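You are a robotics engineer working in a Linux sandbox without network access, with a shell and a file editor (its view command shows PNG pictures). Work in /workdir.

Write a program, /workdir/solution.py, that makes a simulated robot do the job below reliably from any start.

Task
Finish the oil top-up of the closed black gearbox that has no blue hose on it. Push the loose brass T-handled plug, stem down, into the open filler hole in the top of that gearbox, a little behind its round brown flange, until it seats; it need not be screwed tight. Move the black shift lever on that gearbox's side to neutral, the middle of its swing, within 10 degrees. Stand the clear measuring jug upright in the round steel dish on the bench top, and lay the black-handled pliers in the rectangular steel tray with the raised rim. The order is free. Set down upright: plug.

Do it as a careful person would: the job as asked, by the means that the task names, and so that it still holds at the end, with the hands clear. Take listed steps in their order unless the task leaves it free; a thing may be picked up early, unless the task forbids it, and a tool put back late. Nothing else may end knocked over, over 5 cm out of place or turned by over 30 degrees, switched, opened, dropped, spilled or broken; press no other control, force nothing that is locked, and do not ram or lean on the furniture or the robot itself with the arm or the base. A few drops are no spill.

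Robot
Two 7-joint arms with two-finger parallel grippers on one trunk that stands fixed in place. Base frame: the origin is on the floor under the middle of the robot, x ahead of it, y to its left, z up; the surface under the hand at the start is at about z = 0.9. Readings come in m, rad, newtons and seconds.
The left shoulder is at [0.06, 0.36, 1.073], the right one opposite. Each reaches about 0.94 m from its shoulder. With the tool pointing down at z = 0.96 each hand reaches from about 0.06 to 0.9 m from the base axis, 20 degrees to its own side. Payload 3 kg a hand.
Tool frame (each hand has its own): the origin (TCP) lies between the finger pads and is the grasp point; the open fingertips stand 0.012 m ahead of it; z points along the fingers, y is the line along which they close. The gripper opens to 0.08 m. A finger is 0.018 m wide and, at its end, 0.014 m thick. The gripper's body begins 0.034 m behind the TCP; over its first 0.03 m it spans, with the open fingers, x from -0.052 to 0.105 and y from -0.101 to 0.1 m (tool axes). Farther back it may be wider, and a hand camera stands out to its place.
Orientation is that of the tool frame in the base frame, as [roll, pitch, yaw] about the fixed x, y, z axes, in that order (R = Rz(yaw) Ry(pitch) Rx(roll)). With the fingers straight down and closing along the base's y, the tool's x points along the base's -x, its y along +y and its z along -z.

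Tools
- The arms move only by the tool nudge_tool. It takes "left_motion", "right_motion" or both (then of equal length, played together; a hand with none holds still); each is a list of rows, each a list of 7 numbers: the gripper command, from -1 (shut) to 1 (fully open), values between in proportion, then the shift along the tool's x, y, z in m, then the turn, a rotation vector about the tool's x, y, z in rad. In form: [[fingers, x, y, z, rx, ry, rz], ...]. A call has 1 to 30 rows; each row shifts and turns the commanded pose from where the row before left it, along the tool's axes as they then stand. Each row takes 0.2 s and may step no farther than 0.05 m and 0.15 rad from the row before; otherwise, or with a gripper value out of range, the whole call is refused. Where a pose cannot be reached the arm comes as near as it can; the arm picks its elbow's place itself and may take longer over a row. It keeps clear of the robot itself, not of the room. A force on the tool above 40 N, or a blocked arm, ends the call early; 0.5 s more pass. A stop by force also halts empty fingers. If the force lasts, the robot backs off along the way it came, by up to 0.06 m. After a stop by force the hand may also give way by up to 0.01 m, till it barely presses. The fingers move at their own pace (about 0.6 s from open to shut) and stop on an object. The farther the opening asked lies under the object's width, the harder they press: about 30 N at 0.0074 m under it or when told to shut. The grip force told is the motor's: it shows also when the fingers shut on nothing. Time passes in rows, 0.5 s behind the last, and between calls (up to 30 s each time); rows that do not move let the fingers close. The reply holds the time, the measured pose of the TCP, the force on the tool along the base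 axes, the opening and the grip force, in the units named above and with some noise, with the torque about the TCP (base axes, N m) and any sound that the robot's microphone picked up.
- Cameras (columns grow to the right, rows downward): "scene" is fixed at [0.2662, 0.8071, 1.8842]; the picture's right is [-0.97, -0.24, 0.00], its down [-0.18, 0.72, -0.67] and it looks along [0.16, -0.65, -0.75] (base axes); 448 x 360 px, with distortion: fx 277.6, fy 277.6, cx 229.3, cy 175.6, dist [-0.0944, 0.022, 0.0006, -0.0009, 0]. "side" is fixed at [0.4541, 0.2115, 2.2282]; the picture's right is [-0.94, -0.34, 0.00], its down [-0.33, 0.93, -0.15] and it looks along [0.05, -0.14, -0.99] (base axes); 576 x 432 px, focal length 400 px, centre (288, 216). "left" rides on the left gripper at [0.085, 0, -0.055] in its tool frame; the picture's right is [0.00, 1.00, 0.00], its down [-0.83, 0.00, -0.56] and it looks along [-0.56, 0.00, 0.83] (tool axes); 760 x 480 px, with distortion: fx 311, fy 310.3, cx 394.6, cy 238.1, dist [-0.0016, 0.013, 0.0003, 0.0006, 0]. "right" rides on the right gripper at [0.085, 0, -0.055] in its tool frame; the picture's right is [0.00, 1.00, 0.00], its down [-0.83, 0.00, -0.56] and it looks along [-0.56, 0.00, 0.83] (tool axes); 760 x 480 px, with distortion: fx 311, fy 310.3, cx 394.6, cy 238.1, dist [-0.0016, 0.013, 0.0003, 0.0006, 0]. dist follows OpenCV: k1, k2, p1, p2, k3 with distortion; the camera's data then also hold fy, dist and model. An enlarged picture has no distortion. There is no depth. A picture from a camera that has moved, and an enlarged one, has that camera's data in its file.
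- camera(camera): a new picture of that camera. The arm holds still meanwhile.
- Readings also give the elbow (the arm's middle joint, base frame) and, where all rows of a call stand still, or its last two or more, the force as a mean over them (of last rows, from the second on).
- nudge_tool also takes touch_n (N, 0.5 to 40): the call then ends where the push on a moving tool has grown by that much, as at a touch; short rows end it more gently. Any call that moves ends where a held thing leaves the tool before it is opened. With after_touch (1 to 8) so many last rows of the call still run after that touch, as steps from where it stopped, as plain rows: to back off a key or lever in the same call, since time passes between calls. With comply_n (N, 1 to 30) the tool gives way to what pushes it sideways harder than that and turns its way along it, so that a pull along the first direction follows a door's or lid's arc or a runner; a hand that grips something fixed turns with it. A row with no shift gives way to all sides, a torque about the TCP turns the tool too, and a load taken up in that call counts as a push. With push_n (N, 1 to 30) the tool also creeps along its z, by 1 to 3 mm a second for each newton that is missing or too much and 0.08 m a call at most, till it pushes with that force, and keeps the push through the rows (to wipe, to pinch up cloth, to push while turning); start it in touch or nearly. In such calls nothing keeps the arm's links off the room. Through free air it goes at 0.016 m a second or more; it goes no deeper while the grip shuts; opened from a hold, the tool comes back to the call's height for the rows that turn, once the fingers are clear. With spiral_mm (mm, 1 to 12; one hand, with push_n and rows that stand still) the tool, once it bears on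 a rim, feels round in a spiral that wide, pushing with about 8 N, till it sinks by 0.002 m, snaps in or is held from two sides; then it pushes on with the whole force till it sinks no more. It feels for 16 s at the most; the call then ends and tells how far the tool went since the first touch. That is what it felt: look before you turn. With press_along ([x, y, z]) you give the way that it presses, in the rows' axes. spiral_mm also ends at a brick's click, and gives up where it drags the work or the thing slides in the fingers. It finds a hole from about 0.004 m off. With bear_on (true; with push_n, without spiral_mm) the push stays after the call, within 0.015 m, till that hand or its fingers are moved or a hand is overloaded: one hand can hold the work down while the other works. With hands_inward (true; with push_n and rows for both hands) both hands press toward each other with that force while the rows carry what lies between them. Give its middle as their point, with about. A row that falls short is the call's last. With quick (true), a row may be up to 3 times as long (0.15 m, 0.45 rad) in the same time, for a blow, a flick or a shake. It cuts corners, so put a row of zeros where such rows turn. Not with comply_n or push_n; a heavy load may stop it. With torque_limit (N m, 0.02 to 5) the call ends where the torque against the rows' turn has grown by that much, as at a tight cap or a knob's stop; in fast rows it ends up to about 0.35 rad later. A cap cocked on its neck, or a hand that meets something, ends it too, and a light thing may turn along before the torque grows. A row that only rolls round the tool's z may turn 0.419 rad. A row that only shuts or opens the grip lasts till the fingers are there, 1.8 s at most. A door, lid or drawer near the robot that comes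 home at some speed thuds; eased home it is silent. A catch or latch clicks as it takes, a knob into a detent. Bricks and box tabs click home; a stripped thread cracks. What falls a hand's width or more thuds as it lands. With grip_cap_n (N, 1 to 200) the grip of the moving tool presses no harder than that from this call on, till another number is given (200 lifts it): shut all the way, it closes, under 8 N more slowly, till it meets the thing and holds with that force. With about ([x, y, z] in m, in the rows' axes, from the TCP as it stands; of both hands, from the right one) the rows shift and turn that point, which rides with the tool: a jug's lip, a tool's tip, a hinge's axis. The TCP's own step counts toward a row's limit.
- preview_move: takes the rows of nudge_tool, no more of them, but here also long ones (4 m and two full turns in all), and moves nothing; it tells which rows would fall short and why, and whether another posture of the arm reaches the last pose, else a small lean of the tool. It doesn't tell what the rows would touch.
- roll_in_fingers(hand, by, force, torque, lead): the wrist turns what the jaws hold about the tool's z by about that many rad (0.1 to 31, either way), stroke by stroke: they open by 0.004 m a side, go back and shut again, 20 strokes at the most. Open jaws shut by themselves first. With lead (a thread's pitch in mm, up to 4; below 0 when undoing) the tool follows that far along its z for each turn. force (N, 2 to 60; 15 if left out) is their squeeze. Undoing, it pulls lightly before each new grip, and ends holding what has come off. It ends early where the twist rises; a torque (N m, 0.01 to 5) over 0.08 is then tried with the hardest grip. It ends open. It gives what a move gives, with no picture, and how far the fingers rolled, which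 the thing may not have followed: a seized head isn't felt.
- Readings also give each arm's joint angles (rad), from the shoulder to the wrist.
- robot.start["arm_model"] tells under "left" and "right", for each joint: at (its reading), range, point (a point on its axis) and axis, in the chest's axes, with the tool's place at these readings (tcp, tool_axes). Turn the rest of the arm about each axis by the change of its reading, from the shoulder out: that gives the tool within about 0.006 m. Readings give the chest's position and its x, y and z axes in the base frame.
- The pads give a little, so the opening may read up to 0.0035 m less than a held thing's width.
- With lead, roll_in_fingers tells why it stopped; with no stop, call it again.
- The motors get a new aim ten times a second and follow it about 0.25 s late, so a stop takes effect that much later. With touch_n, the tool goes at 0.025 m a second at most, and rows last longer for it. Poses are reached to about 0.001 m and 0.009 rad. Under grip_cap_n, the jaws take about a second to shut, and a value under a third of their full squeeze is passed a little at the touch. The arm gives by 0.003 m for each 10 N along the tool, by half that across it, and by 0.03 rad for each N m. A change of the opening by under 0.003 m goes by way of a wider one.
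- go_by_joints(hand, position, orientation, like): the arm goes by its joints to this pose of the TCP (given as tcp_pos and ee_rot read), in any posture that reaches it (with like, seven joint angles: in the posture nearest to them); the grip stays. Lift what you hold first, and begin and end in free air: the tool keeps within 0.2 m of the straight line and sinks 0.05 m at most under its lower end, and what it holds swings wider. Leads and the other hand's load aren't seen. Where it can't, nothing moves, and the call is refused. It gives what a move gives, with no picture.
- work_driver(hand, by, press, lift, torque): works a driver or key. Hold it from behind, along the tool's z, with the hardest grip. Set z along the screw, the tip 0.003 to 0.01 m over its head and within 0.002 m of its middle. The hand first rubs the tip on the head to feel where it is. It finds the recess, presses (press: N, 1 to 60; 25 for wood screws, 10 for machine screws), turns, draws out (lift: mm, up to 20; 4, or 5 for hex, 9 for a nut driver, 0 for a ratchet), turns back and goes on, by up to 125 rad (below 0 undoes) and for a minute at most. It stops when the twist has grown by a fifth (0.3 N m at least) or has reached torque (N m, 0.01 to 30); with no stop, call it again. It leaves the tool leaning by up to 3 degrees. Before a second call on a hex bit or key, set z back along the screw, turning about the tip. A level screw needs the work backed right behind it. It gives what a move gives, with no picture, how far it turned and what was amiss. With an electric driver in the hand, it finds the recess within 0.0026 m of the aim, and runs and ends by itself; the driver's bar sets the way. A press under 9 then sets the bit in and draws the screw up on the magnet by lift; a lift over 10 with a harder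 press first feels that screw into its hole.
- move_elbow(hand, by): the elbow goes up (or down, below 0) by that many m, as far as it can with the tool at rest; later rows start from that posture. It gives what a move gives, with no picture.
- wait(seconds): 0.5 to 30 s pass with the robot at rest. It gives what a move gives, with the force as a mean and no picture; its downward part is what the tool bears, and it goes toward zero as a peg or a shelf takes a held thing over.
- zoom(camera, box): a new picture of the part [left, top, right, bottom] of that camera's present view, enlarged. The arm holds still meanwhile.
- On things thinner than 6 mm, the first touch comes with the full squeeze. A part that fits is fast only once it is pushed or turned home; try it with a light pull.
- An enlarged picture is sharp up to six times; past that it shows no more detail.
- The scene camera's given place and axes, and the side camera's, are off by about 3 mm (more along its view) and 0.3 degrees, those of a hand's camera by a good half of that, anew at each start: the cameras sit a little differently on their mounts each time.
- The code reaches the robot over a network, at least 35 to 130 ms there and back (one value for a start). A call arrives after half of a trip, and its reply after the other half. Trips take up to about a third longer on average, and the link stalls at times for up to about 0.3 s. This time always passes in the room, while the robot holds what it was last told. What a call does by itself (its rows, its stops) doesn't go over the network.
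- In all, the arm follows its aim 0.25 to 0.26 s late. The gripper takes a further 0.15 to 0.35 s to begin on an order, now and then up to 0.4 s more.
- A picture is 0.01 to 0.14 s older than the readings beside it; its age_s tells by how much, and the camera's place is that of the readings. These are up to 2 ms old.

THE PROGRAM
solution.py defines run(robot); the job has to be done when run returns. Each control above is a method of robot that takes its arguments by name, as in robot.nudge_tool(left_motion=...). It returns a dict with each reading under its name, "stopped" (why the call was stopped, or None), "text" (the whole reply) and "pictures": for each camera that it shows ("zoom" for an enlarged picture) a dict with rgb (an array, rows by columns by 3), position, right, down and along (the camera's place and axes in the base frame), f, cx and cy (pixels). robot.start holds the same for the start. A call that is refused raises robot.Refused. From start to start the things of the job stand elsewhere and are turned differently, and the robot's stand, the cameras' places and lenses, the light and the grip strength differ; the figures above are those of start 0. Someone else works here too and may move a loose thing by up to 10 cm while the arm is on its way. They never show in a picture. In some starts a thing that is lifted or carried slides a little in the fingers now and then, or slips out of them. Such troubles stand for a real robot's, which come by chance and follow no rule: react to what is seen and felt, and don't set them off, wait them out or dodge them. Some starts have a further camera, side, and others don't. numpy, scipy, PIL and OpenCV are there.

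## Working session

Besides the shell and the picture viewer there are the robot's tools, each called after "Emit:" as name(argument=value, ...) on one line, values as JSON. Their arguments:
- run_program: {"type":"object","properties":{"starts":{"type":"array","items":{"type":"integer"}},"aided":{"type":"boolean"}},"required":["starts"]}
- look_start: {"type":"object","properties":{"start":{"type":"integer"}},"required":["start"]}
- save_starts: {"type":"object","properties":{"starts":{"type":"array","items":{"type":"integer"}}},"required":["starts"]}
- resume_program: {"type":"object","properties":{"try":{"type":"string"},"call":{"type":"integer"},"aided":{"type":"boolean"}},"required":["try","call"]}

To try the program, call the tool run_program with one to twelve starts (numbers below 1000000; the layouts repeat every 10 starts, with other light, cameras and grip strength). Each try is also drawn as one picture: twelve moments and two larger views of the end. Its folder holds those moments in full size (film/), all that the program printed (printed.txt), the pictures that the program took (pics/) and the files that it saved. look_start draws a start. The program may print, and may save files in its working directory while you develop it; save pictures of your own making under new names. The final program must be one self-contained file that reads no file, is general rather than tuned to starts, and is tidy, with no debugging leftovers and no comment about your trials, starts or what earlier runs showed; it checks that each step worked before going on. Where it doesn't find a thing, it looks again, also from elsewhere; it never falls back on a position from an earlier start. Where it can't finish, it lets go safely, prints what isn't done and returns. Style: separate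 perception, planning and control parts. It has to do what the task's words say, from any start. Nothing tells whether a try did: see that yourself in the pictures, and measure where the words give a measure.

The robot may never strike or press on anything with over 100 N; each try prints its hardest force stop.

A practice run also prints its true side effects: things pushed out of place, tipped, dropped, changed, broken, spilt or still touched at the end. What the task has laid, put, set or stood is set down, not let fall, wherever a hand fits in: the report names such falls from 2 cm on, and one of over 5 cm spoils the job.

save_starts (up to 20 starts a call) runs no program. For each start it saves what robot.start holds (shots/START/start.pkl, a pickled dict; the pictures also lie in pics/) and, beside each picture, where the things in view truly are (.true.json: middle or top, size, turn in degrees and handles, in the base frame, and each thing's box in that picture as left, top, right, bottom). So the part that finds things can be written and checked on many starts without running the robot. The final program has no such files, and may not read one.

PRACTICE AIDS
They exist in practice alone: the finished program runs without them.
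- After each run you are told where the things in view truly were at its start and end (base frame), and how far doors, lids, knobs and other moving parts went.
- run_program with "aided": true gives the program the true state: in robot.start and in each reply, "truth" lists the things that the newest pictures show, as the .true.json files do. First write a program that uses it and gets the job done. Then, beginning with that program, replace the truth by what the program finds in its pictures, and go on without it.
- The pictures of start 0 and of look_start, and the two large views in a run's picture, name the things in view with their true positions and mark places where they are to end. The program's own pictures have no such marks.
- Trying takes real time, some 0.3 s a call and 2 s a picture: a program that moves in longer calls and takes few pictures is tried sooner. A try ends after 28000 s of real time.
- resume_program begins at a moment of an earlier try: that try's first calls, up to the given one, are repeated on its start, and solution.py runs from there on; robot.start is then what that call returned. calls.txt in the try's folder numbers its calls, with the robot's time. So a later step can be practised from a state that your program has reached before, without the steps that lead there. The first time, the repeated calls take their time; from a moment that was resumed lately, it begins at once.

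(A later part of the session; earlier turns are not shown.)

```bash
cd /workdir; cat src/p2.py
```

```text
# ---------------------------------------------------------------- perception

Fit = namedtuple("Fit", "pose score")
# How far off a hand camera's given place may be.
CAMERA_ERROR = 0.002


class View:
    """A hand camera's picture without distortion, and the part of it that the fingers leave free."""

    def __init__(self, picture, tool, opening):
        self.f, self.middle = float(picture["f"]), np.array([picture["cx"], picture["cy"]], float)
        self.eye = np.asarray(picture["position"], float)
        self.axes = np.array([picture["right"], picture["down"], picture["along"]], float)
        self.rgb = np.ascontiguousarray(picture["rgb"])
        self.free = np.ones(self.rgb.shape[:2], np.float32)
        if picture.get("dist") is not None:
            given, square = (np.array([[self.f, 0, self.middle[0]], [0, fy, self.middle[1]], [0, 0, 1]])
                             for fy in (picture.get("fy", self.f), self.f))
            table = cv2.initUndistortRectifyMap(given, np.asarray(picture["dist"], float), None, square,
                                                self.rgb.shape[1::-1], cv2.CV_32FC1)
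            self.rgb = cv2.remap(self.rgb, *table, cv2.INTER_LINEAR, borderMode=cv2.BORDER_REPLICATE)
            self.free = cv2.remap(self.free, *table, cv2.INTER_NEAREST)
        self.free = cv2.erode(self.free, np.ones((9, 9)), borderValue=0)
        for side in (-1, 1):
            finger = [(x, side * (opening / 2 + y), z) for x in (-0.009, 0.009)
                      for y, z in ((0, 0.01), (0.015, 0.01), (0.03, -0.035), (0, -0.035))]
            paint_hull(self.free, self.project(carry(tool, finger)), 0)
        self.fields = {}

    def depth(self, points):
        return (points - self.eye) @ self.axes[2]

    def project(self, points):
        local = (points - self.eye) @ self.axes.T
        return self.middle + self.f * local[..., :2] / np.maximum(local[..., 2:], 1e-3)

    def on_level(self, pixel, height):
        """Where a pixel's ray meets a level plane, or None."""
        ray = np.append((pixel - self.middle) / self.f, 1) @ self.axes
        if ray[2] < -0.1 and height < self.eye[2]:
            return self.eye + ray * (height - self.eye[2]) / ray[2]
        return None

    def edge_field(self, blur):
        level = int(np.clip(round(2 * math.log2(blur)), 0, 8))
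        if level not in self.fields:
            self.fields[level] = edge_directions(self.rgb, 2 ** (level / 2), self.free)
        return self.fields[level]

    def from_above(self, grid, height):
        """The edge field of a level plane as if seen from straight above, and its free part."""
        pixels = self.project(np.dstack([grid, np.full(grid.shape[:2], height)]))
        free = sample(self.free, pixels)
        field = edge_directions(sample(self.rgb, pixels, cv2.BORDER_REPLICATE), 1.2, free)
        return field[..., 0] + 1j * field[..., 1], free

    @cached_property
    def brass(self):
        """Per pixel, from 0 to 1, how much its colour is that of brass."""
        red, green, blue = np.moveaxis(cv2.GaussianBlur(self.rgb.astype(np.float32), (0, 0), 0.7), 2, 0)
        yellow = (green - blue) / (green + blue + 20)
        reddish = (red - green) / (red + green + 20)
        return np.clip((yellow - 0.35 * np.maximum(reddish, 0.05) - 0.075) / 0.09, 0, 1)


def sample(image, pixels, border=cv2.BORDER_CONSTANT):
    return cv2.remap(image, np.ascontiguousarray(pixels, np.float32), None, cv2.INTER_LINEAR, borderMode=border)


def paint_hull(image, pixels, value):
    cv2.fillConvexPoly(image, cv2.convexHull(np.clip(pixels * 16, -1e6, 1e6).astype(np.int32)), value, shift=4)


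def edge_directions(rgb, blur, free):
    """Per pixel, the doubled direction across the edge there; its length says how clear the edge is."""
    smooth = cv2.GaussianBlur(np.log(rgb.astype(np.float32) + 10), (0, 0), blur)
    gx, gy = (cv2.Sobel(smooth, cv2.CV_32F, *order) * (blur / 8) for order in ((1, 0), (0, 1)))
    field = np.dstack([(gx * gx - gy * gy).mean(axis=2), (2 * gx * gy).mean(axis=2)])
    strength = np.hypot(field[..., 0], field[..., 1])
    around = cv2.GaussianBlur(strength, (0, 0), 2 * blur) + 0.012 ** 2
    return field * (free / (around + strength / 3))[..., None]


def carry_all(poses, points):
    return points @ poses[:, :3, :3].transpose(0, 2, 1) + poses[:, None, :3, 3]


def edge_score(views, edges, poses, grain):
    """How well the edges lie on those in the views, for each of many poses."""
    points = carry_all(poses, edges[:, :3])
    onward = carry_all(poses, edges[:, :3] + 1e-4 * edges[:, 3:])
    total, seen = np.zeros(len(poses)), np.zeros(len(poses))
    for view in views:
        pixels = view.project(points)
        dx, dy = np.moveaxis(view.project(onward) - pixels, -1, 0)
        field = sample(view.edge_field(grain * view.f / max(view.depth(points[0]).mean(), 0.05)), pixels)
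        match = field[..., 0] * (dy * dy - dx * dx) - field[..., 1] * 2 * dx * dy
        total += (match / (dx * dx + dy * dy + 1e-12)).mean(axis=1)
        seen += sample(view.free, pixels).mean(axis=1)
    return total / np.maximum(seen, 0.35 + 0.25 * len(views))


class BrassPatch:
    """The brass patches of a view that come near one place, to compare with the plug's silhouette."""

    def __init__(self, view, place, radius=0.042, side=160):
        self.view = view
        self.scale = side * max(view.depth(place), 0.05) / (2 * radius * view.f)
        self.corner = view.project(place) - side / 2 / self.scale
        pixels = np.dstack(np.meshgrid(np.arange(side), np.arange(side))) / self.scale + self.corner
        brass = cv2.morphologyEx(sample(view.brass, pixels), cv2.MORPH_CLOSE, np.ones((3, 3)))
        _, labels = cv2.connectedComponents((brass > 0.1).astype(np.uint8))
        central = slice(side * 3 // 10, side * 7 // 10)
        self.brass = brass * np.isin(labels, labels[central, central])
        self.free = np.maximum(sample(view.free, pixels), self.brass)
        self.amount = float(self.brass.sum())

    def overlap(self, poses):
        """Shared area over joint area, for each of many poses of the plug."""
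        scores = []
        for parts in zip(*((self.view.project(carry_all(poses, part)) - self.corner) * self.scale
                           for part in PLUG_PARTS)):
            drawn = np.zeros(self.brass.shape, np.uint8)
            for part in parts:
                paint_hull(drawn, part, 1)
            inside = drawn.view(bool)
            shared = self.brass[inside].sum()
            scores.append(shared / (self.free[inside].sum() + self.amount - shared + 1))
        return np.array(scores)


def middle_of(name, pose):
    return carry(pose, SHAPES[name].middle)


def matcher(name, views, near):
    """A function that scores many poses of a thing near the given one, at a coarser or finer grain."""
    if name != "plug":
        return lambda poses, grain=0.001: edge_score(views, SHAPES[name].edges, poses, grain)
    patches = [BrassPatch(view, middle_of(name, near)) for view in views]
    return lambda poses, grain=None: sum(patch.overlap(poses) for patch in patches) / len(patches)


def varied(pose, frame, steps):
    """The pose after each of the steps: three shifts and three turns, in the given frame."""
    steps = np.asarray(steps, float)
    moves = np.tile(np.eye(4), (len(steps), 1, 1))
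    moves[:, :3, 3], moves[:, :3, :3] = steps[:, :3], turn(steps[:, 3:])
    return frame @ moves @ inverse(frame) @ pose


def fit(name, views, pose, spread, frame=None, grains=(0.002, 0.001)):
    """The best pose near the given one, by sampling ever more narrowly round the best samples."""
    score = matcher(name, views, pose)
    frame = make_pose(middle_of(name, pose)) if frame is None else frame
    chance = np.random.default_rng(0)
    for stage, grain in enumerate(grains):
        mean, cover = np.zeros(6), np.diag(np.square(np.multiply(spread, 0.4 ** stage)))
        for _ in range(5):
            steps = chance.multivariate_normal(mean, cover, 80, method="eigh")
            steps[0] = mean
            best = steps[np.argsort(-score(varied(pose, frame, steps), grain))[:10]]
            cover = 0.25 * cover + 0.75 * (best - mean).T @ (best - mean) / len(best)
            mean = best.mean(axis=0)
        pose = varied(pose, frame, [mean])[0]
    return Fit(pose, float(score(pose[None], grains[-1])[0]))


def best_of(fits):
    return max(fits, key=lambda found: found.score)


def along_sight(name, view, pose, height):
    """The pose moved along the view's line of sight, so far that it is higher by that much."""
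    sight = view.eye - middle_of(name, pose)
    return shifted(pose, sight * height / sight[2])


def fit_level(name, views, pose, known_height=True):
    """Fit a thing that keeps its tilt. By the camera's error it may look a little nearer or farther than it is."""
    swing = 0.06 if SHAPES[name].yaw_range else 0
    fits = [fit(name, views, pose, [0.002, 0.002, rise, 0, 0, swing]) for rise in (0, CAMERA_ERROR)]
    if not known_height:
        return fits[1]
    found = best_of(found for found in fits if abs(found.pose[2, 3] - pose[2, 3]) < 3 * CAMERA_ERROR)
    return Fit(along_sight(name, views[-1], found.pose, pose[2, 3] - found.pose[2, 3]), found.score)


def fit_resting(name, views, pose, known_height=True):
    """Fit a thing that rests as the pose has it, unless it clearly lies or leans on something else."""
    fits = [fit_level(name, views, pose, known_height)]
    level = fits[0].pose
    for height in (0, 0.01, 0.02) if name in DESTINATIONS else ():
        free = fit(name, views, along_sight(name, views[-1], level, height), [0.004] * 3 + [0.1] * 3,
                   grains=(0.004, 0.002, 0.001))
        distance, angle = gap(free.pose, level)
        sunk = middle_of(name, level)[2] - middle_of(name, free.pose)[2] > 2 * CAMERA_ERROR
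        too_steep = name != "plug" and tilt_of(free.pose) > 0.45
        if (distance > 0.008 or angle > 0.06) and not sunk and not too_steep:
            fits.append(Fit(free.pose, free.score - 0.1))
    return best_of(fits)


def pliers_rest(pose, tray, balance):
    """How the pliers come to rest at this place, in the tray, on its rim or beside it, with their weight at balance."""
    level = standing(*pose[:2, 3], yaw_of(pose))
    points = carry(inverse(tray) @ level, PLIERS_OUTLINE[:, :3])[:, :2]
    inward = (np.divide(TRAY_OUTSIDE, 2) - np.abs(points)).min(axis=1)
    ground = np.interp(inward, (0, 0.001, 0.005, 0.01), (0, TRAY_RIM, TRAY_RIM, 0.003))
    plane = np.insert(PLIERS_OUTLINE[:, :2], 2, 1, axis=1)
    along, across, height = linprog([balance, 0, 1], -plane, -ground, bounds=(None, None)).x
    return level @ make_pose(UP * height, turn([across, -along, 0]))


def fit_by_tray(views, pose, tray, balance):
    """Fit the pliers, giving them the height and tilt that the tray gives them where they are."""
    for _ in range(2):
        rest = pliers_rest(pose, tray, balance)
        place = along_sight("pliers", views[-1], pose, rest[2, 3] - pose[2, 3])[:3, 3]
        pose, score = fit_level("pliers", views, make_pose(place, rest[:3, :3]))
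    return Fit(pose, score)


def edge_places(name, views, middle, reach, floor, count=5, cell=0.002):
    """Likely standing poses of a thing within an area, by correlation of its level edges."""
    shape = SHAPES[name]
    level = shape.edges[np.abs(shape.edges[:, 5]) < 1e-6]
    radius = np.linalg.norm(level[:, :2], axis=1).max()
    sizes = [fft.next_fast_len(int(2 * (r + radius) / cell) + 8) for r in reach]
    grid = np.dstack(np.meshgrid(*(m + (np.arange(n) - n // 2) * cell for m, n in zip(middle, sizes))))
    layers = []
    for z in np.unique(level[:, 2].round(4)):
        fields, free = zip(*(view.from_above(grid, floor + z) for view in views))
        spectrum = fft.fft2((sum(fields) / np.maximum(sum(free), 1)).astype(np.complex64))
        layers.append((level[np.abs(level[:, 2] - z) < 1e-4], spectrum))
    best, best_yaw = np.full(grid.shape[:2], -np.inf), np.zeros(grid.shape[:2])
    for yaw in np.arange(-shape.yaw_range, shape.yaw_range + 1e-6, 2.5 * cell / radius):
        product = 0
        for edges, spectrum in layers:
            points, along = ((edges[:, k] + 1j * edges[:, k + 1]) * np.exp(1j * yaw) for k in (0, 3))
            stencil = np.zeros(spectrum.shape, np.complex64)
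            np.add.at(stencil, tuple(np.rint(part / cell).astype(int) for part in (points.imag, points.real)),
                      -along ** 2)
            product = product + spectrum * fft.fft2(stencil).conj()
        scores = fft.ifft2(product).real
        best_yaw[scores > best] = yaw
        best = np.maximum(best, scores)
    best[(np.abs(grid - middle) > reach).any(axis=2)] = -np.inf
    places = []
    for _ in range(count):
        index = np.unravel_index(np.argmax(best), best.shape)
        places.append(standing(*grid[index], best_yaw[index], floor))
        best[np.linalg.norm(grid - grid[index], axis=2) < radius / 4] = -np.inf
    return places


def brass_places(views, middle, reach, floor):
    """Likely resting poses of the plug within an area, at brass patches of its size."""
    places, spots = [], []
    for view in views:
        _, _, stats, centres = cv2.connectedComponentsWithStats((view.brass > 0.6).astype(np.uint8))
        for area, centre in zip(stats[1:, cv2.CC_STAT_AREA], centres[1:]):
            spot = view.on_level(centre, floor + 0.014)
            if spot is None or (np.abs(spot[:2] - middle) > reach).any():
                continue
            if not 2.5e-4 < area * (view.depth(spot) / view.f) ** 2 < 1.8e-3:
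                continue
            if any(np.linalg.norm(spot - other) < 0.02 for other in spots):
                continue
            spots.append(spot)
            for rest in PLUG_RESTS:
                poses = np.array([standing(0, 0, yaw, floor) @ rest for yaw in np.arange(24) * math.pi / 12])
                for pose in poses:
                    height = middle_of("plug", pose)[2]
                    pose[:3, 3] += view.on_level(centre, height) - middle_of("plug", pose)
                places.append(poses[np.argmax(matcher("plug", [view], poses[0])(poses))])
    return places


def floor_under(world, place):
    """The height of the surface on which a thing at this place would rest."""
    if "gearbox" in world:
        x, y, _ = carry(inverse(world["gearbox"]), place)
        if -0.05 < x < 0.22 and -0.11 < y < 0.05:
            return BENCH + HOLE_FLOOR
    if "dish" in world and np.linalg.norm(place[:2] - world["dish"][:2, 3]) < 0.045:
        return BENCH + DISH_FLOOR
    return BENCH


def resting_fits(name, views, world, pose, floor):
    """The fits near a pose that was found on the level of this floor, as far as the thing can rest there."""
    if name == "pliers" and "tray" in world and way_gone(name, pose, world["tray"]) < 0.25:
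        return [best_of(fit_by_tray(views, pose, world["tray"], balance) for balance in (-0.04, 0.0))]
    below = floor_under(world, middle_of(name, pose)) if name in ("plug", "jug") else BENCH
    return [fit_level(name, views, pose)] if abs(below - floor) < 1e-6 else []


def sightings(name, views, world, middle, reach):
    """Fits of a thing within an area, on each surface that it may rest on, the best first."""
    floors = {"plug": (0, DISH_FLOOR, HOLE_FLOOR), "jug": (0, DISH_FLOOR), "pliers": (0, TRAY_RIM)}.get(name, (0,))
    fits = []
    for floor in np.add(BENCH, floors):
        places = (brass_places(views, middle, reach, floor) if name == "plug"
                  else edge_places(name, views, middle, reach, floor))
        fits += [found for pose in places for found in resting_fits(name, views, world, pose, floor)]
    return sorted(fits, key=lambda found: -found.score)


def likely_places(name, views, world, last_seen):
    """The poses worth a closer look: the best on the whole bench, and the best near the last known place."""
    fits = sightings(name, views, world, BENCH_MIDDLE, BENCH_REACH)[:4]
    fits = [found for found in fits if found.score > max(0.5 * SHAPES[name].least_score, 0.7 * fits[0].score)]
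    if last_seen is not None:
        fits += sightings(name, views, world, last_seen[:2, 3], (0.12, 0.12))[:2]
    return [found.pose for found in fits]


def find_near(name, view, world, guess, reach, trust=1.0):
    """The best fit of a thing within reach of the guess. The score of a fit at the guess is multiplied by trust."""
    def weighed(found):
        return Fit(found.pose, found.score * (trust if way_gone(name, guess, found.pose) < 0.012 else 1))

    fits = sightings(name, [view], world, guess[:2, 3], (reach + 0.02 * (name == "plug"),) * 2)
    pose = best_of(map(weighed, fits + [fit_level(name, [view], guess)])).pose
    if name in ("plug", "tray"):
        pose = min(pose, pose @ standing(0, 0, math.pi, 0), key=lambda twin: gap(twin, guess)[1])
    return weighed(fit_resting(name, [view], pose))


def plug_in_hand(view, tool, held):
    """The held plug's pose in the tool's frame. It may have slid down; a swing must fit clearly better than none."""
    slid = fit("plug", [view], tool @ held, [0, 0.0015, 0.003, 0, 0, 0], tool)
    poses = varied(slid.pose, tool, [(x, 0, z, 0, swing, 0) for x in np.arange(-0.008, 0.009, 0.002)
                                     for z in np.arange(-0.008, 0.009, 0.002) for swing in np.arange(-0.7, 0.71, 0.1)])
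    guess = poses[np.argmax(matcher("plug", [view], slid.pose)(poses))]
    swung = fit("plug", [view], guess, [0.002, 0.0003, 0.002, 0, 0.04, 0], tool)
    best = swung if swung.score > slid.score + 0.07 else slid
    return inverse(tool) @ best.pose if best.score >= SHAPES["plug"].least_score else held


def lever_pose(view, gearbox):
    """The fit of the shift lever, and its angle from neutral."""
    shaft = gearbox @ make_pose(LEVER_SHAFT)
    shifts = np.arange(-0.015, 0.0151, 0.0015)
    poses = varied(shaft, shaft, [(x, y, 0, 0, angle, 0) for x in shifts for y in shifts
                                  for angle in np.arange(-0.65, 0.66, 0.05)])
    guesses = poses[np.argsort(-matcher("lever", [view], shaft)(poses, 0.001))[:4]]
    found = best_of(fit("lever", [view], guess, [0.001, 0.001, 0, 0, 0.04, 0], shaft, (0.001, 0.0005))
                    for guess in guesses)
    along = gearbox[:3, :3].T @ found.pose[:3, 2]
    return found, math.atan2(along[0], along[2])


def hanging_pose(view, lying):
    """The pose of the plug once it has swung down about its bar."""
    bar = lying @ make_pose([0, 0, BAR_HEIGHT])
    poses = varied(lying, bar, [(0, 0, 0, angle, 0, 0) for angle in np.arange(-2.6, 2.6, 0.05)])
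    return poses[np.argmax(matcher("plug", [view], bar @ make_pose(-PLUG_MIDDLE))(poses))]


def filler_pose(views, gearbox):
    """The gearbox's pose as set by its filler ring."""
    shifts = np.arange(-0.012, 0.0121, 0.001)
    poses = varied(gearbox, np.eye(4), [(x, y, 0, 0, 0, 0) for x in shifts for y in shifts])
    guess = poses[np.argmax(matcher("filler", views, gearbox)(poses, 0.0007))]
    return fit("filler", views, guess, [0.001, 0.001, 0, 0, 0, 0], grains=(0.0008, 0.0005, 0.0004))


def is_at(name, view, pose):
    """Whether a view shows the thing at this pose."""
    shape, found = SHAPES[name], fit_level(name, [view], pose)
    return found.score > 0.75 * shape.least_score and way_gone(name, pose, found.pose) < 0.005 + shape.radius / 10


def is_sure(name, found):
    return found.score > SHAPES[name].least_score + 0.1


def way_gone(name, before, after):
    return np.linalg.norm(middle_of(name, after) - middle_of(name, before))
```

```bash
cd /workdir; cat src/p3.py
```

```text
# ---------------------------------------------------------------- planning

SIDES = {"left": 1, "right": -1}
SHOULDER = np.array([0.06, 0.36, 1.073])
SHORTEST_REACH, LONGEST_REACH = 0.18, 0.705
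WRIST_RANGE = (-3.25, 1.7)
TRAVEL_HEIGHT = BENCH + 0.22
MARGIN = 0.025
HOVER = {"plug": 0.06, "jug": 0.055, "pliers": 0.05}

# Balls (middle and radius, in the tool frame) that hold the hand, its camera and the wrist.
HAND_BALLS = np.array([*((0, y, z, 0.033) for y in (-0.07, -0.025, 0.025, 0.07) for z in (-0.066, -0.09)),
                       (-0.03, 0, -0.058, 0.024), (0.055, 0, -0.075, 0.015), (0.085, 0, -0.055, 0.026),
                       *((0, 0, z, 0.06) for z in (-0.15, -0.2, -0.25, -0.3))])
# Balls that hold a carried thing, in its own frame.
LOAD_BALLS = {
    "plug": np.array([(0, 0, 0.02, 0.024)]),
    "jug": np.array([(0, 0, 0.05, 0.055), (0, 0, 0.1, 0.065), (0.09, 0, 0.045, 0.02), (0.09, 0, 0.115, 0.025)]),
    "pliers": np.array([(x, y, 0.007, 0.01) for x, y in ((-0.09, 0), (-0.04, 0), (0.02, -0.025), (0.02, 0.025),
                                                         (0.07, -0.025), (0.07, 0.025))]),
}

# The tool's pose in the thing's frame, the opening to come with, the least and greatest width that
# the fingers may meet, and how much less good this grip is than the best one.
Grip = namedtuple("Grip", "tool opening narrowest widest cost")
Plan = namedtuple("Plan", "cost hand grip goal")


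def shoulder_of(hand):
    return SHOULDER * [1, SIDES[hand], 1]


def wrist_of(hand, tool):
    """The middle of the wrist, and the direction from the tool's axis to it."""
    flange = carry(tool, [0, 0, -0.207])
    inward = shoulder_of(hand) - flange
    inward -= tool[:3, 2] * (inward @ tool[:3, 2])
    inward /= np.linalg.norm(inward) + 1e-9
    return flange + 0.088 * inward, inward


def heading(hand, tool):
    """The tool's yaw, counted the way round that the last joint can turn, and about that joint's angle."""
    outward = tool[:3, 3] - shoulder_of(hand)
    bearing = math.atan2(outward[1], outward[0])
    yaw = math.atan2(-tool[0, 1], tool[1, 1])
    joint = wrap(SIDES[hand] * (yaw - bearing) - np.mean(WRIST_RANGE)) + np.mean(WRIST_RANGE)
    return bearing + SIDES[hand] * joint, joint


def stretch(hand, tool):
    return np.linalg.norm(wrist_of(hand, tool)[0] - shoulder_of(hand))


def in_reach(hand, tool):
    return (SHORTEST_REACH < stretch(hand, tool) < LONGEST_REACH
            and WRIST_RANGE[0] < heading(hand, tool)[1] < WRIST_RANGE[1])


def between(hand, start, goal, step, swing):
    """Evenly spaced poses from start (left out) to goal, turning the way that the wrist can."""
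    yaws = [heading(hand, pose)[0] for pose in (start, goal)]
    if gap(start, goal)[1] < 0.5:
        yaws[1] = yaws[0] + wrap(yaws[1] - yaws[0])
    first, last = (turn(-UP * yaw) @ pose[:3, :3] for yaw, pose in zip(yaws, (start, goal)))
    lean = Rotation.from_matrix(first.T @ last).as_rotvec()
    shift = goal[:3, 3] - start[:3, 3]
    count = max(1, math.ceil(np.linalg.norm(shift) / step),
                math.ceil((abs(yaws[1] - yaws[0]) + np.linalg.norm(lean)) / swing))
    return [make_pose(start[:3, 3] + part * shift,
                      turn(UP * np.interp(part, (0, 1), yaws)) @ first @ turn(part * lean))
            for part in np.arange(1, count + 1) / count]


def carry_balls(pose, balls):
    return np.column_stack([carry(pose, balls[:, :3]), balls[:, 3]])


def finger_balls(opening):
    return np.array([(0, side * (opening / 2 + y), z, radius) for side in (-1, 1)
                     for y, z, radius in ((0.008, 0.002, 0.01), (0.014, -0.022, 0.014))])


def distance_to(world, names, balls):
    """The least distance from the balls to the named things."""
    least = 1.0
    for name in set(names) & set(world):
        local = carry(inverse(world[name]), balls[:, :3])
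        for low, high in BOXES[name]:
            outside = np.maximum(np.subtract(low, local), np.subtract(local, high))
            depth = np.linalg.norm(np.maximum(outside, 0), axis=1) + np.minimum(outside.max(axis=1), 0)
            least = min(least, (depth - balls[:, 3]).min())
    return least


def clearance(world, hand, tool, opening, touching=(), load=None):
    """The room round the arm and its load. The fingers and the load may come to the things in touching."""
    wrist, inward = wrist_of(hand, tool)
    body = np.vstack([carry_balls(tool, HAND_BALLS), [*wrist, 0.075], [*(wrist + 0.1 * inward + 0.05 * UP), 0.07]])
    tips = finger_balls(opening) if load is None else np.vstack([finger_balls(opening), load])
    others = set(world) - set(touching)
    return min(distance_to(world, others | set(touching) & {"gearbox"}, body), (body[:, 2] - body[:, 3]).min() - BENCH,
               distance_to(world, others, carry_balls(tool, tips)))


def route(world, hand, start, goal, opening, touching=(), load=None):
    """The shortest way up, across and down that keeps clear and in reach, or None."""
    def room(tool):
        return clearance(world, hand, tool, opening, touching, load)

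    def lifted(pose, height, pull):
        return shifted(pose, [-pull, 0, max(height - pose[2, 3], 0)])

    def ends(pose):
        return pose, backed(pose, 0.09), shifted(pose, [-0.1, 0, 0.02])

    def length(way):
        legs = np.linalg.norm(np.diff([pose[:3, 3] for pose in way], axis=0), axis=1)
        return legs.sum() + 0.01 * np.count_nonzero(legs)

    needed = min(MARGIN, room(start) - 0.004, room(goal) - 0.004)
    lowest = max(start[2, 3], goal[2, 3])
    if load is None and np.linalg.norm(start[:2, 3] - goal[:2, 3]) > 0.13:
        lowest = max(lowest, TRAVEL_HEIGHT)
    heights = [lowest] + [height for height in BENCH + np.array([0.15, 0.22, 0.3, 0.38]) if height > lowest]
    ways = [[start, leave, lifted(leave, height, first), lifted(enter, height, second), enter, goal]
            for leave in ends(start) for enter in ends(goal)
            for height in heights for first in (0, 0.05, 0.12) for second in (0, 0.05, 0.12)]
    if min(start[2, 3], goal[2, 3]) > TRAVEL_HEIGHT:
        ways.append([start, goal])
    for way in sorted(ways, key=length):
        tools = (tool for a, b in zip(way, way[1:]) for tool in between(hand, a, b, 0.02, 0.15))
        if all(SHORTEST_REACH - 0.01 < stretch(hand, tool) < LONGEST_REACH + 0.01 and room(tool) >= needed
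               for tool in tools):
            return [pose for before, pose in zip(way, way[1:]) if max(gap(before, pose)) > 1e-4]
    return None


def pose_cost(world, hand, tool, hover, opening, touching):
    """How awkward it is to come to this pose from the one that hovers over it: infinite where it cannot be done."""
    if not (in_reach(hand, tool) and in_reach(hand, hover)):
        return math.inf
    room = min(clearance(world, hand, pose, opening, touching) for pose in (tool, hover))
    if room < 0:
        return math.inf
    farthest = carry(tool, HAND_BALLS[:, :3])[:, 0].max()
    return (3 * max(0.0, 1 - room / MARGIN) ** 2 + 0.1 * (heading(hand, tool)[1] - np.mean(WRIST_RANGE)) ** 2
            + 10 * max(0.0, stretch(hand, hover) - 0.62) + 30 * max(0.0, 0.23 - stretch(hand, tool))
            + 3 * farthest - 2 * SIDES[hand] * tool[1, 3])


def high_stop(world, hand, tool, opening, touching):
    """The farthest pose straight behind the tool's from which to look, as far as reach and room allow."""
    for distance in (0.11, 0.09, 0.07):
        stop = backed(tool, distance)
        if in_reach(hand, stop) and clearance(world, hand, stop, opening, touching) > 0.005:
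            return stop
    return backed(tool, 0.055)


def without(world, name):
    return {other: pose for other, pose in world.items() if other != name}


def touchable(world, name):
    """A thing and what it rests on."""
    place = middle_of(name, world[name])
    return [name] + {0: [], DISH_FLOOR: ["dish"], HOLE_FLOOR: ["gearbox"]}[round(floor_under(world, place) - BENCH, 4)]


def is_upright(pose):
    return tilt_of(pose) < 0.4


def rests_squarely(world, name):
    """Whether a thing rests on a flat floor without leaning on anything, so that its height is known."""
    tilts = [tilt_of(rest) for rest in PLUG_RESTS] if name == "plug" else [0.0]
    return "gearbox" not in touchable(world, name) and any(abs(tilt_of(world[name]) - tilt) < 0.04 for tilt in tilts)


def firm_grips(name):
    """The ways to take an upright thing: the jug by its wall, the pliers by a handle, the plug by its bar."""
    flips = (0, math.pi)
    if name == "jug":
        wall = make_pose([JUG_RIM - 0.002, 0, JUG_HEIGHT - 0.023], turn([0, 0.08, 0]))
        return [Grip(standing(0, 0, side * angle, 0) @ wall @ tool_down([0, 0, 0], math.pi / 2 + flip),
                     0.05, 0.0015, 0.009, abs(angle - 1.5))
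                for side in (-1, 1) for angle in (1.0, 1.25, 1.5, 1.75, 2.0) for flip in flips]
    if name == "pliers":
        return [Grip(tool_down([*handle[1:3].mean(axis=0), 0.014], math.atan2(*(handle[2] - handle[1])[::-1]) + flip),
                     0.024, 0.004, 0.015, 0) for handle in PLIERS_HANDLES for flip in flips]
    return [Grip(tool_down([0, 0, BAR_HEIGHT - 0.0015], flip, lean), 0.036, 0.003, 0.012, 4 * abs(lean))
            for flip in flips for lean in (-0.2, 0, 0.2)]


def bar_end_grips(pose):
    """The ways to take a lying plug by the two ends of its bar, if that is level."""
    if abs(pose[2, 0]) > 0.3:
        return []
    place = carry(pose, [0, 0, BAR_HEIGHT]) + UP * 0.008
    return [Grip(inverse(pose) @ tool_down(place, yaw_of(pose) + side * math.pi / 2, lean), 0.06, 0.036, 0.048,
                 4 * abs(lean)) for side in (-1, 1) for lean in (-0.45, -0.25, 0, 0.25)]


def loose_grips(pose):
    """The ways to take the plug anyhow, best square to its bar."""
    place = middle_of("plug", pose) + UP * 0.006
    tools = [(tool_down(place, yaw_of(pose) + yaw, lean), 2 * abs(lean) + 1.5 * abs(math.sin(2 * yaw)))
             for yaw in np.arange(16) * math.pi / 8 for lean in (-0.35, 0, 0.35, 0.7, 1.0)]
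    return [Grip(inverse(pose) @ tool, 0.06, 0.003, 0.05, cost) for tool, cost in tools]


def goals_for(name, world):
    """The poses in which a thing may end, each with how much less good it is than the best."""
    if name == "plug":
        return [(world["gearbox"] @ standing(0, 0, yaw, HOLE_FLOOR), 0) for yaw in np.arange(12) * math.pi / 6]
    if name == "pliers":
        return [(world["tray"] @ standing(0, aside, flip + yaw, 0.002) @ standing(0.01, 0, 0, 0),
                 2 * abs(yaw) + 12 * abs(aside))
                for flip in (0, math.pi) for yaw, aside in ((0, 0), (-0.25, 0), (0.25, 0), (0, -0.03), (0, 0.03))]
    x, y = world["dish"][:2, 3]
    return [(standing(x, y, math.pi + yaw, BENCH + DISH_FLOOR), max(0.0, abs(yaw) - 0.6) ** 2)
            for yaw in np.arange(-12, 12) * math.pi / 12]


def goal_plans(world, name, hand, grip, start, goals):
    """The ways to put down a thing that this hand holds by this grip, coming from start; the best first."""
    plans = []
    others = without(world, name)
    for goal, cost in goals:
        tool = goal @ grip.tool
        touching = touchable({**others, name: goal}, name) if name == "plug" else []
        cost += pose_cost(others, hand, tool, raised(tool, HOVER[name]), grip.opening, touching)
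        cost += 0.3 * abs(heading(hand, tool)[0] - heading(hand, start)[0])
        if name == "jug":
            cost += 4 * max(0.0, 1 - distance_to(world, ["gearbox"], carry_balls(goal, LOAD_BALLS[name])) / MARGIN)
        plans.append(Plan(cost, hand, grip, goal))
    return sorted((plan for plan in plans if plan.cost < math.inf), key=lambda plan: plan.cost)


def grip_options(world, name, grips, failed):
    """Cost, hand and grip of each way to get at a thing.

    Those near a failed tool pose cost more, as do those at the tray's rim, on which the pliers may lie.
    """
    allowed = [(touchable(world, name), 0)] + [([name, "tray"], 5)] * (name == "pliers")
    options = []
    for hand in SIDES:
        for grip in grips:
            tool = world[name] @ grip.tool
            cost = min(pose_cost(world, hand, tool, backed(tool, HOVER[name]), grip.opening, touching) + more
                       for touching, more in allowed) + grip.cost
            cost += sum(6 if angle < 0.15 else 3 for distance, angle in map(partial(gap, tool), failed)
                        if distance < 0.012)
            if cost < math.inf:
                options.append((cost, hand, grip))
    return options


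def whole_plans(world, name, options, goals):
    """The ways to take a thing and bring it to one of the goals, the best first."""
    plans = [end._replace(cost=cost + end.cost) for cost, hand, grip in options
             for end in goal_plans(world, name, hand, grip, world[name] @ grip.tool, goals)[:1]]
    return sorted(plans, key=lambda plan: plan.cost)


def plans_to_goal(world, name, failed):
    grips = firm_grips(name) if is_upright(world[name]) else []
    return whole_plans(world, name, grip_options(world, name, grips, failed), goals_for(name, world))


def plans_to_stand(world, name, failed):
    """The ways to stand the plug up where it lies on the bench."""
    pose = world[name]
    grips = bar_end_grips(pose) if not is_upright(pose) and touchable(world, name) == [name] else []
    return whole_plans(world, name, grip_options(world, name, grips, failed), [(pose, 0)])


def plans_to_put_aside(world, name, failed, home):
    """The ways to bring a thing to a free place near its home, from where it can be taken on to its goal."""
    pose, others = world[name], without(world, name)
    middle = middle_of(name, pose)
    options = grip_options(world, name, loose_grips(pose) if name == "plug" else firm_grips(name), failed)
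    places = [home[:2, 3] + (x, y) for x in np.arange(-3, 2) * 0.04 for y in np.arange(-10, 11) * 0.04]
    for place in sorted(places, key=lambda place: np.linalg.norm(place - home[:2, 3])):
        upright = standing(*place, yaw_of(pose))
        if place[0] < 0.28 or distance_to(others, others, carry_balls(upright, LOAD_BALLS[name])) < 0.04:
            continue
        goal = shifted(pose, [*(place - middle[:2]), BENCH - floor_under(world, middle)])
        plans = whole_plans(world, name, options, [(goal, 0)])
        if plans and plans_to_goal({**others, name: upright}, name, []):
            return plans
    return []


def is_done(name, world):
    """Whether a thing is seen where the job wants it."""
    pose = inverse(world[DESTINATIONS[name]]) @ world[name]
    if name == "pliers":
        corners = carry(pose, [(-0.1, -0.005, 0), (0.08, -0.03, 0), (0.08, 0.03, 0)])
        return bool((np.abs(corners[:, :2]) < np.divide(TRAY_FLOOR, 2) + 0.003).all()) and tilt_of(pose) < 0.25
    if name == "jug":
        return np.linalg.norm(pose[:2, 3]) < 0.018 and tilt_of(pose) < 0.1
    return np.linalg.norm(pose[:3, 3] - UP * HOLE_FLOOR) < 0.009 and tilt_of(pose) < 0.25
```

```bash
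cd /workdir; sed -n 1,290p src/p4.py
```

```text
# ---------------------------------------------------------------- control

# Places of the left hand (mirrored for the right) and its lean, from which the bench is searched.
# The first is also where a hand waits.
LOOKOUTS = [((0.31, 0.27, 1.37), 0.1), ((0.47, 0.2, 1.37), 0.0), ((0.25, 0.14, 1.3), 0.15), ((0.42, 0.46, 1.33), 0.1)]
LOW_STOP = {"plug": 0.035, "jug": 0.045, "pliers": 0.035}
# How far above its planned place a thing may touch down and still be inside its vessel.
REST_SLACK = 0.021
ATTEMPTS = 8


class Setback(Exception):
    """Something did not go as planned; the step has to begin again."""


class Arm:
    """One arm with its gripper and camera."""

    def __init__(self, robot, hand):
        self.robot, self.hand = robot, hand
        self.read(robot.start)
        self.aim, self.asked_opening = self.pose, 0.08
        self.lens = robot.start["pictures"][hand]
        axes = np.column_stack([self.lens[axis] for axis in ("right", "down", "along")])
        self.mount = inverse(self.pose) @ make_pose(self.lens["position"], axes)

    def call(self, control, **arguments):
        try:
            return getattr(self.robot, control)(**arguments)
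        except self.robot.Refused as refusal:
            raise Setback(f"refused: {refusal}") from refusal

    def read(self, reply):
        axes = Rotation.from_euler("xyz", reply[self.hand + "_ee_rot"]).as_matrix()
        self.pose = make_pose(reply[self.hand + "_tcp_pos"], axes)
        self.opening = float(reply[self.hand + "_gripper_width"])

    def rows(self, poses):
        fingers = float(np.clip(self.asked_opening / 0.04 - 1, -1, 1))
        steps = (inverse(a) @ b for a, b in zip(poses, poses[1:]))
        return [[fingers, *step[:3, 3].tolist(), *Rotation.from_matrix(step[:3, :3]).as_rotvec().tolist()]
                for step in steps]

    def send(self, rows, **options):
        reply = self.call("nudge_tool", **{self.hand + "_motion": rows}, **options)
        self.read(reply)
        if reply["stopped"]:
            self.aim = self.pose
        return reply["stopped"]

    def move(self, goal, step=0.04, swing=0.12, **options):
        """Go straight to a pose. With touch_n, tell whether the hand touched something on the way."""
        rows = self.rows([self.aim] + between(self.hand, self.aim, goal, step, swing))
        for first in range(0, len(rows), 30):
            stopped = self.send(rows[first:first + 30], **options)
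            if stopped and "touch_n" in options:
                return True
            if stopped:
                raise Setback(stopped)
        distance, angle = gap(self.pose, goal)
        self.aim = goal if distance < 0.006 and angle < 0.04 else self.pose
        if distance > 0.03 or angle > 0.2:
            raise Setback(f"the {self.hand} arm fell short")
        return False

    def trim(self, goal, within=0.001):
        """Take out what is left between the measured pose and the goal."""
        for _ in range(4):
            distance, angle = gap(self.pose, goal)
            if distance < within and angle < 0.01:
                break
            self.aim = self.pose
            self.move(goal, 0.01)
        if gap(self.pose, goal)[0] > 0.004:
            raise Setback(f"the {self.hand} arm fell short")
        self.aim = goal

    def feel_down(self, goal):
        """Go down to a pose and a little beyond, gently at the end. Tell whether the hand touched something."""
        return self.move(raised(goal, 0.012), 0.005, touch_n=3) or self.move(raised(goal, -0.012), 0.002, touch_n=3)

    def stay(self, rows=1, **options):
        return self.send(self.rows([self.aim] * (rows + 1)), **options)

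    def press(self, **options):
        stopped = self.stay(5, **options)
        self.aim = self.pose
        return stopped

    def set_fingers(self, opening, squeeze=200):
        self.asked_opening = opening
        self.stay(grip_cap_n=squeeze)

    def can_follow(self, goals):
        """Whether the arm can go through these poses, by the robot's own preview."""
        poses = [self.aim]
        for goal in goals:
            poses += between(self.hand, poses[-1], goal, 0.5, 1.0)
        reply = self.call("preview_move", **{self.hand + "_motion": self.rows(poses)})
        return "every row is in reach" in reply["text"]

    def pixel_of(self, place):
        """Where the camera has a place in its picture, and how far ahead of it that is."""
        x, y, depth = carry(inverse(self.pose @ self.mount), place)
        depth = max(depth, 0.03)
        return np.array([self.lens["cx"], self.lens["cy"]]) + self.lens["f"] * np.array([x, y]) / depth, depth

    def look(self, place=None, radius=None):
        """A new view: the whole picture, or enlarged to that radius round a place."""
        if place is not None:
            pixel, depth = self.pixel_of(place)
            size = np.array(self.lens["rgb"].shape[1::-1])
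            half = size / size[1] * max(radius * self.lens["f"] / depth, size[1] / 12)
            if half[1] < 0.45 * size[1]:
                pixel = np.clip(pixel, half, size - half)
                box = [int(side) for side in (*(pixel - half), *(pixel + half))]
                return View(self.call("zoom", camera=self.hand, box=box)["pictures"]["zoom"], self.pose, self.opening)
        return View(self.call("camera", camera=self.hand)["pictures"][self.hand], self.pose, self.opening)

    def look_at(self, name, pose, extra=0.015):
        return self.look(middle_of(name, pose), SHAPES[name].radius + extra)


# A thing in a hand: the arm, the thing's name, the plan, and the tool's pose when it closed.
Load = namedtuple("Load", "arm name plan origin")


class Job:
    """The steps of the job, and what is known of the things on the bench."""

    def __init__(self, robot):
        self.arms = {hand: Arm(robot, hand) for hand in SIDES}
        self.world = {}
        self.homes = {}
        self.last_seen = {}
        self.misses = {name: [] for name in SHAPES}
        self.failed_grips = []
        self.load = None
        self.held = None

    # ---- moving about

    def travel(self, arm, goal, touching=()):
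        """Go round what is in the way, slowly when carrying something."""
        carrying = self.load is not None and self.load.arm is arm
        world, balls = self.world, None
        if carrying:
            world, balls = without(world, self.load.name), carry_balls(self.held, LOAD_BALLS[self.load.name])
        way = route(world, arm.hand, arm.aim, goal, max(arm.opening, arm.asked_opening), touching, balls)
        if way is None:
            raise Setback(f"no free way for the {arm.hand} hand")
        for pose in way:
            if carrying:
                arm.move(pose, 0.022, 0.1)
                self.check_hold()
            else:
                arm.move(pose, 0.04, 0.13)

    def go_to_lookout(self, arm, number=0):
        place, lean = LOOKOUTS[number]
        goal = tool_down(np.multiply(place, [1, SIDES[arm.hand], 1]), 0, lean)
        if max(gap(arm.aim, goal)) > 0.02:
            self.travel(arm, goal)

    def work_with(self, hand):
        """The arm of this hand, once the other is out of its way."""
        for arm in self.arms.values():
            if arm.hand != hand:
                self.go_to_lookout(arm)
        return self.arms[hand]

    # ---- looking

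    def look_out(self, number):
        """Both hands' views from one of the lookouts."""
        for arm in sorted(self.arms.values(), key=lambda arm: SIDES[arm.hand] * arm.pose[1, 3]):
            self.go_to_lookout(arm, number)
            if arm.opening < 0.07:
                arm.set_fingers(0.08)
        return [arm.look() for arm in self.arms.values()]

    def search(self, names):
        """Look over the bench, from one lookout after another, till the named things are clearly seen."""
        views, fits = [], {name: [] for name in names if name not in self.world}
        for number in range(len(LOOKOUTS)):
            unsure = [name for name in fits if not any(is_sure(name, found) for found in fits[name])]
            if not unsure:
                return
            views = self.look_out(number) + views[:2]
            for name in unsure:
                fits[name] += [self.look_closer(name, guess, views[:2])
                               for guess in likely_places(name, views, self.world, self.last_seen.get(name))]
                self.note(name, fits[name])

    def look_closer(self, name, guess, views, reach=0.015):
        """The fit near a likely place, enlarged by the camera that has it best in view.

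        It counts for less far from the last known place. Each miss at its place halves its lead over the least score.
        """
        def in_view(view):
            spots = middle_of(name, guess) + np.insert(arc(SHAPES[name].radius)[::6], 2, 0, axis=1)
            return sample(view.free, view.project(spots)[None]).mean() - 0.3 * np.linalg.norm(spots[0] - view.eye)

        arm, _ = max(zip(self.arms.values(), views), key=lambda pair: in_view(pair[1]))
        pose, score = find_near(name, arm.look_at(name, guess, reach + 0.005), self.world, guess, reach)
        if way_gone(name, pose, self.last_seen.get(name, pose)) > 0.2 and name != "plug":
            score *= 0.87
        misses = sum(way_gone(name, pose, missed) < 0.03 for missed in self.misses[name])
        return Fit(pose, score - max(0.0, score - SHAPES[name].least_score) * (1 - 0.5 ** misses))

    def note(self, name, fits):
        """Note a thing's pose by the best of the fits. False if none is good enough."""
        good = [found for found in fits if found.score >= SHAPES[name].least_score]
        if good:
            self.world[name] = best_of(good).pose
        return bool(good)

    def miss(self, name):
        """Forget a thing that is not where it was thought to be."""
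        self.misses[name].append(self.world.pop(name))
        raise Setback(f"no {name} where expected")

    def follow(self, name, view, reach=0.12):
        """Note a thing's pose anew from one view. Where the thing is expected, a poorer fit will do."""
        if not self.note(name, [find_near(name, view, self.world, self.world[name], reach, trust=1.4)]):
            self.miss(name)

    def need(self, *names):
        """Look for whatever is not known, and make sure that the named things are."""
        self.search(THINGS)
        for name in names:
            if name not in self.world:
                raise Setback(f"no {name} found")

    def has_stayed(self, name):
        """False if a thing that was put in its vessel, or the vessel, is now clearly seen elsewhere."""
        views = self.look_out(0)
        for thing in (DESTINATIONS[name], name):
            found = self.look_closer(thing, self.world[thing], views, 0.11)
            if is_sure(thing, found) and way_gone(thing, self.world[thing], found.pose) > 0.02:
                self.world[thing] = found.pose
        return is_done(name, self.world)

    # ---- taking

    def choose(self, name, planner):
        """The planner's best plan for a thing that the arm's joints allow, or None."""
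        for plan in planner(self.world, name, self.failed_grips)[:8]:
            take, put = (pose @ plan.grip.tool for pose in (self.world[name], plan.goal))
            stops = [backed(take, HOVER[name]), take, backed(take, HOVER[name]), raised(put, HOVER[name]), put]
            arm = self.work_with(plan.hand)
            way = route(self.world, plan.hand, arm.aim, stops[0], plan.grip.opening)
            if way is not None and arm.can_follow(stops):
                return plan
        return None

    def come_down(self, arm, name, grip):
        """Lower the open fingers round a thing, looking at each stop. False if it has moved or the way is blocked."""
        planned = self.world[name]
        arm.asked_opening = grip.opening
        stop = high_stop(self.world, arm.hand, planned @ grip.tool, grip.opening, touchable(self.world, name))
        self.travel(arm, stop)
        views = [arm.look_at(name, planned, 0.1)]
        self.follow(name, views[0])
        if way_gone(name, planned, self.world[name]) > 0.02 or gap(planned, self.world[name])[1] > 0.3:
            return False
        arm.move(backed(self.world[name] @ grip.tool, LOW_STOP[name]), 0.02)
        views.append(arm.look_at(name, self.world[name]))
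        pose = fit_resting(name, views, self.world[name], rests_squarely(self.world, name)).pose
        tool = pose @ grip.tool
        if is_at(name, views[-1], pose):
            self.world[name] = pose
            arm.trim(backed(tool, LOW_STOP[name]), 0.0015)
            arm.move(tool, 0.003, touch_n=3)
            if gap(arm.pose, tool)[0] < 0.006 and is_at(name, arm.look_at(name, pose), pose):
                return True
        self.failed_grips.append(tool)
        arm.move(backed(arm.aim, HOVER[name] - gap(arm.aim, tool)[0]), 0.012)
        return False

    def close_on(self, arm, name, plan, squeeze):
        arm.set_fingers(0, squeeze)
        if arm.opening > plan.grip.widest - 0.002:
            arm.stay(5)
        if not plan.grip.narrowest < arm.opening < plan.grip.widest:
            self.failed_grips.append(arm.aim)
            raise Setback(f"the fingers did not close on the {name}")
        self.load = Load(arm, name, plan, arm.pose)
        self.held = inverse(arm.pose) @ self.world[name]
```

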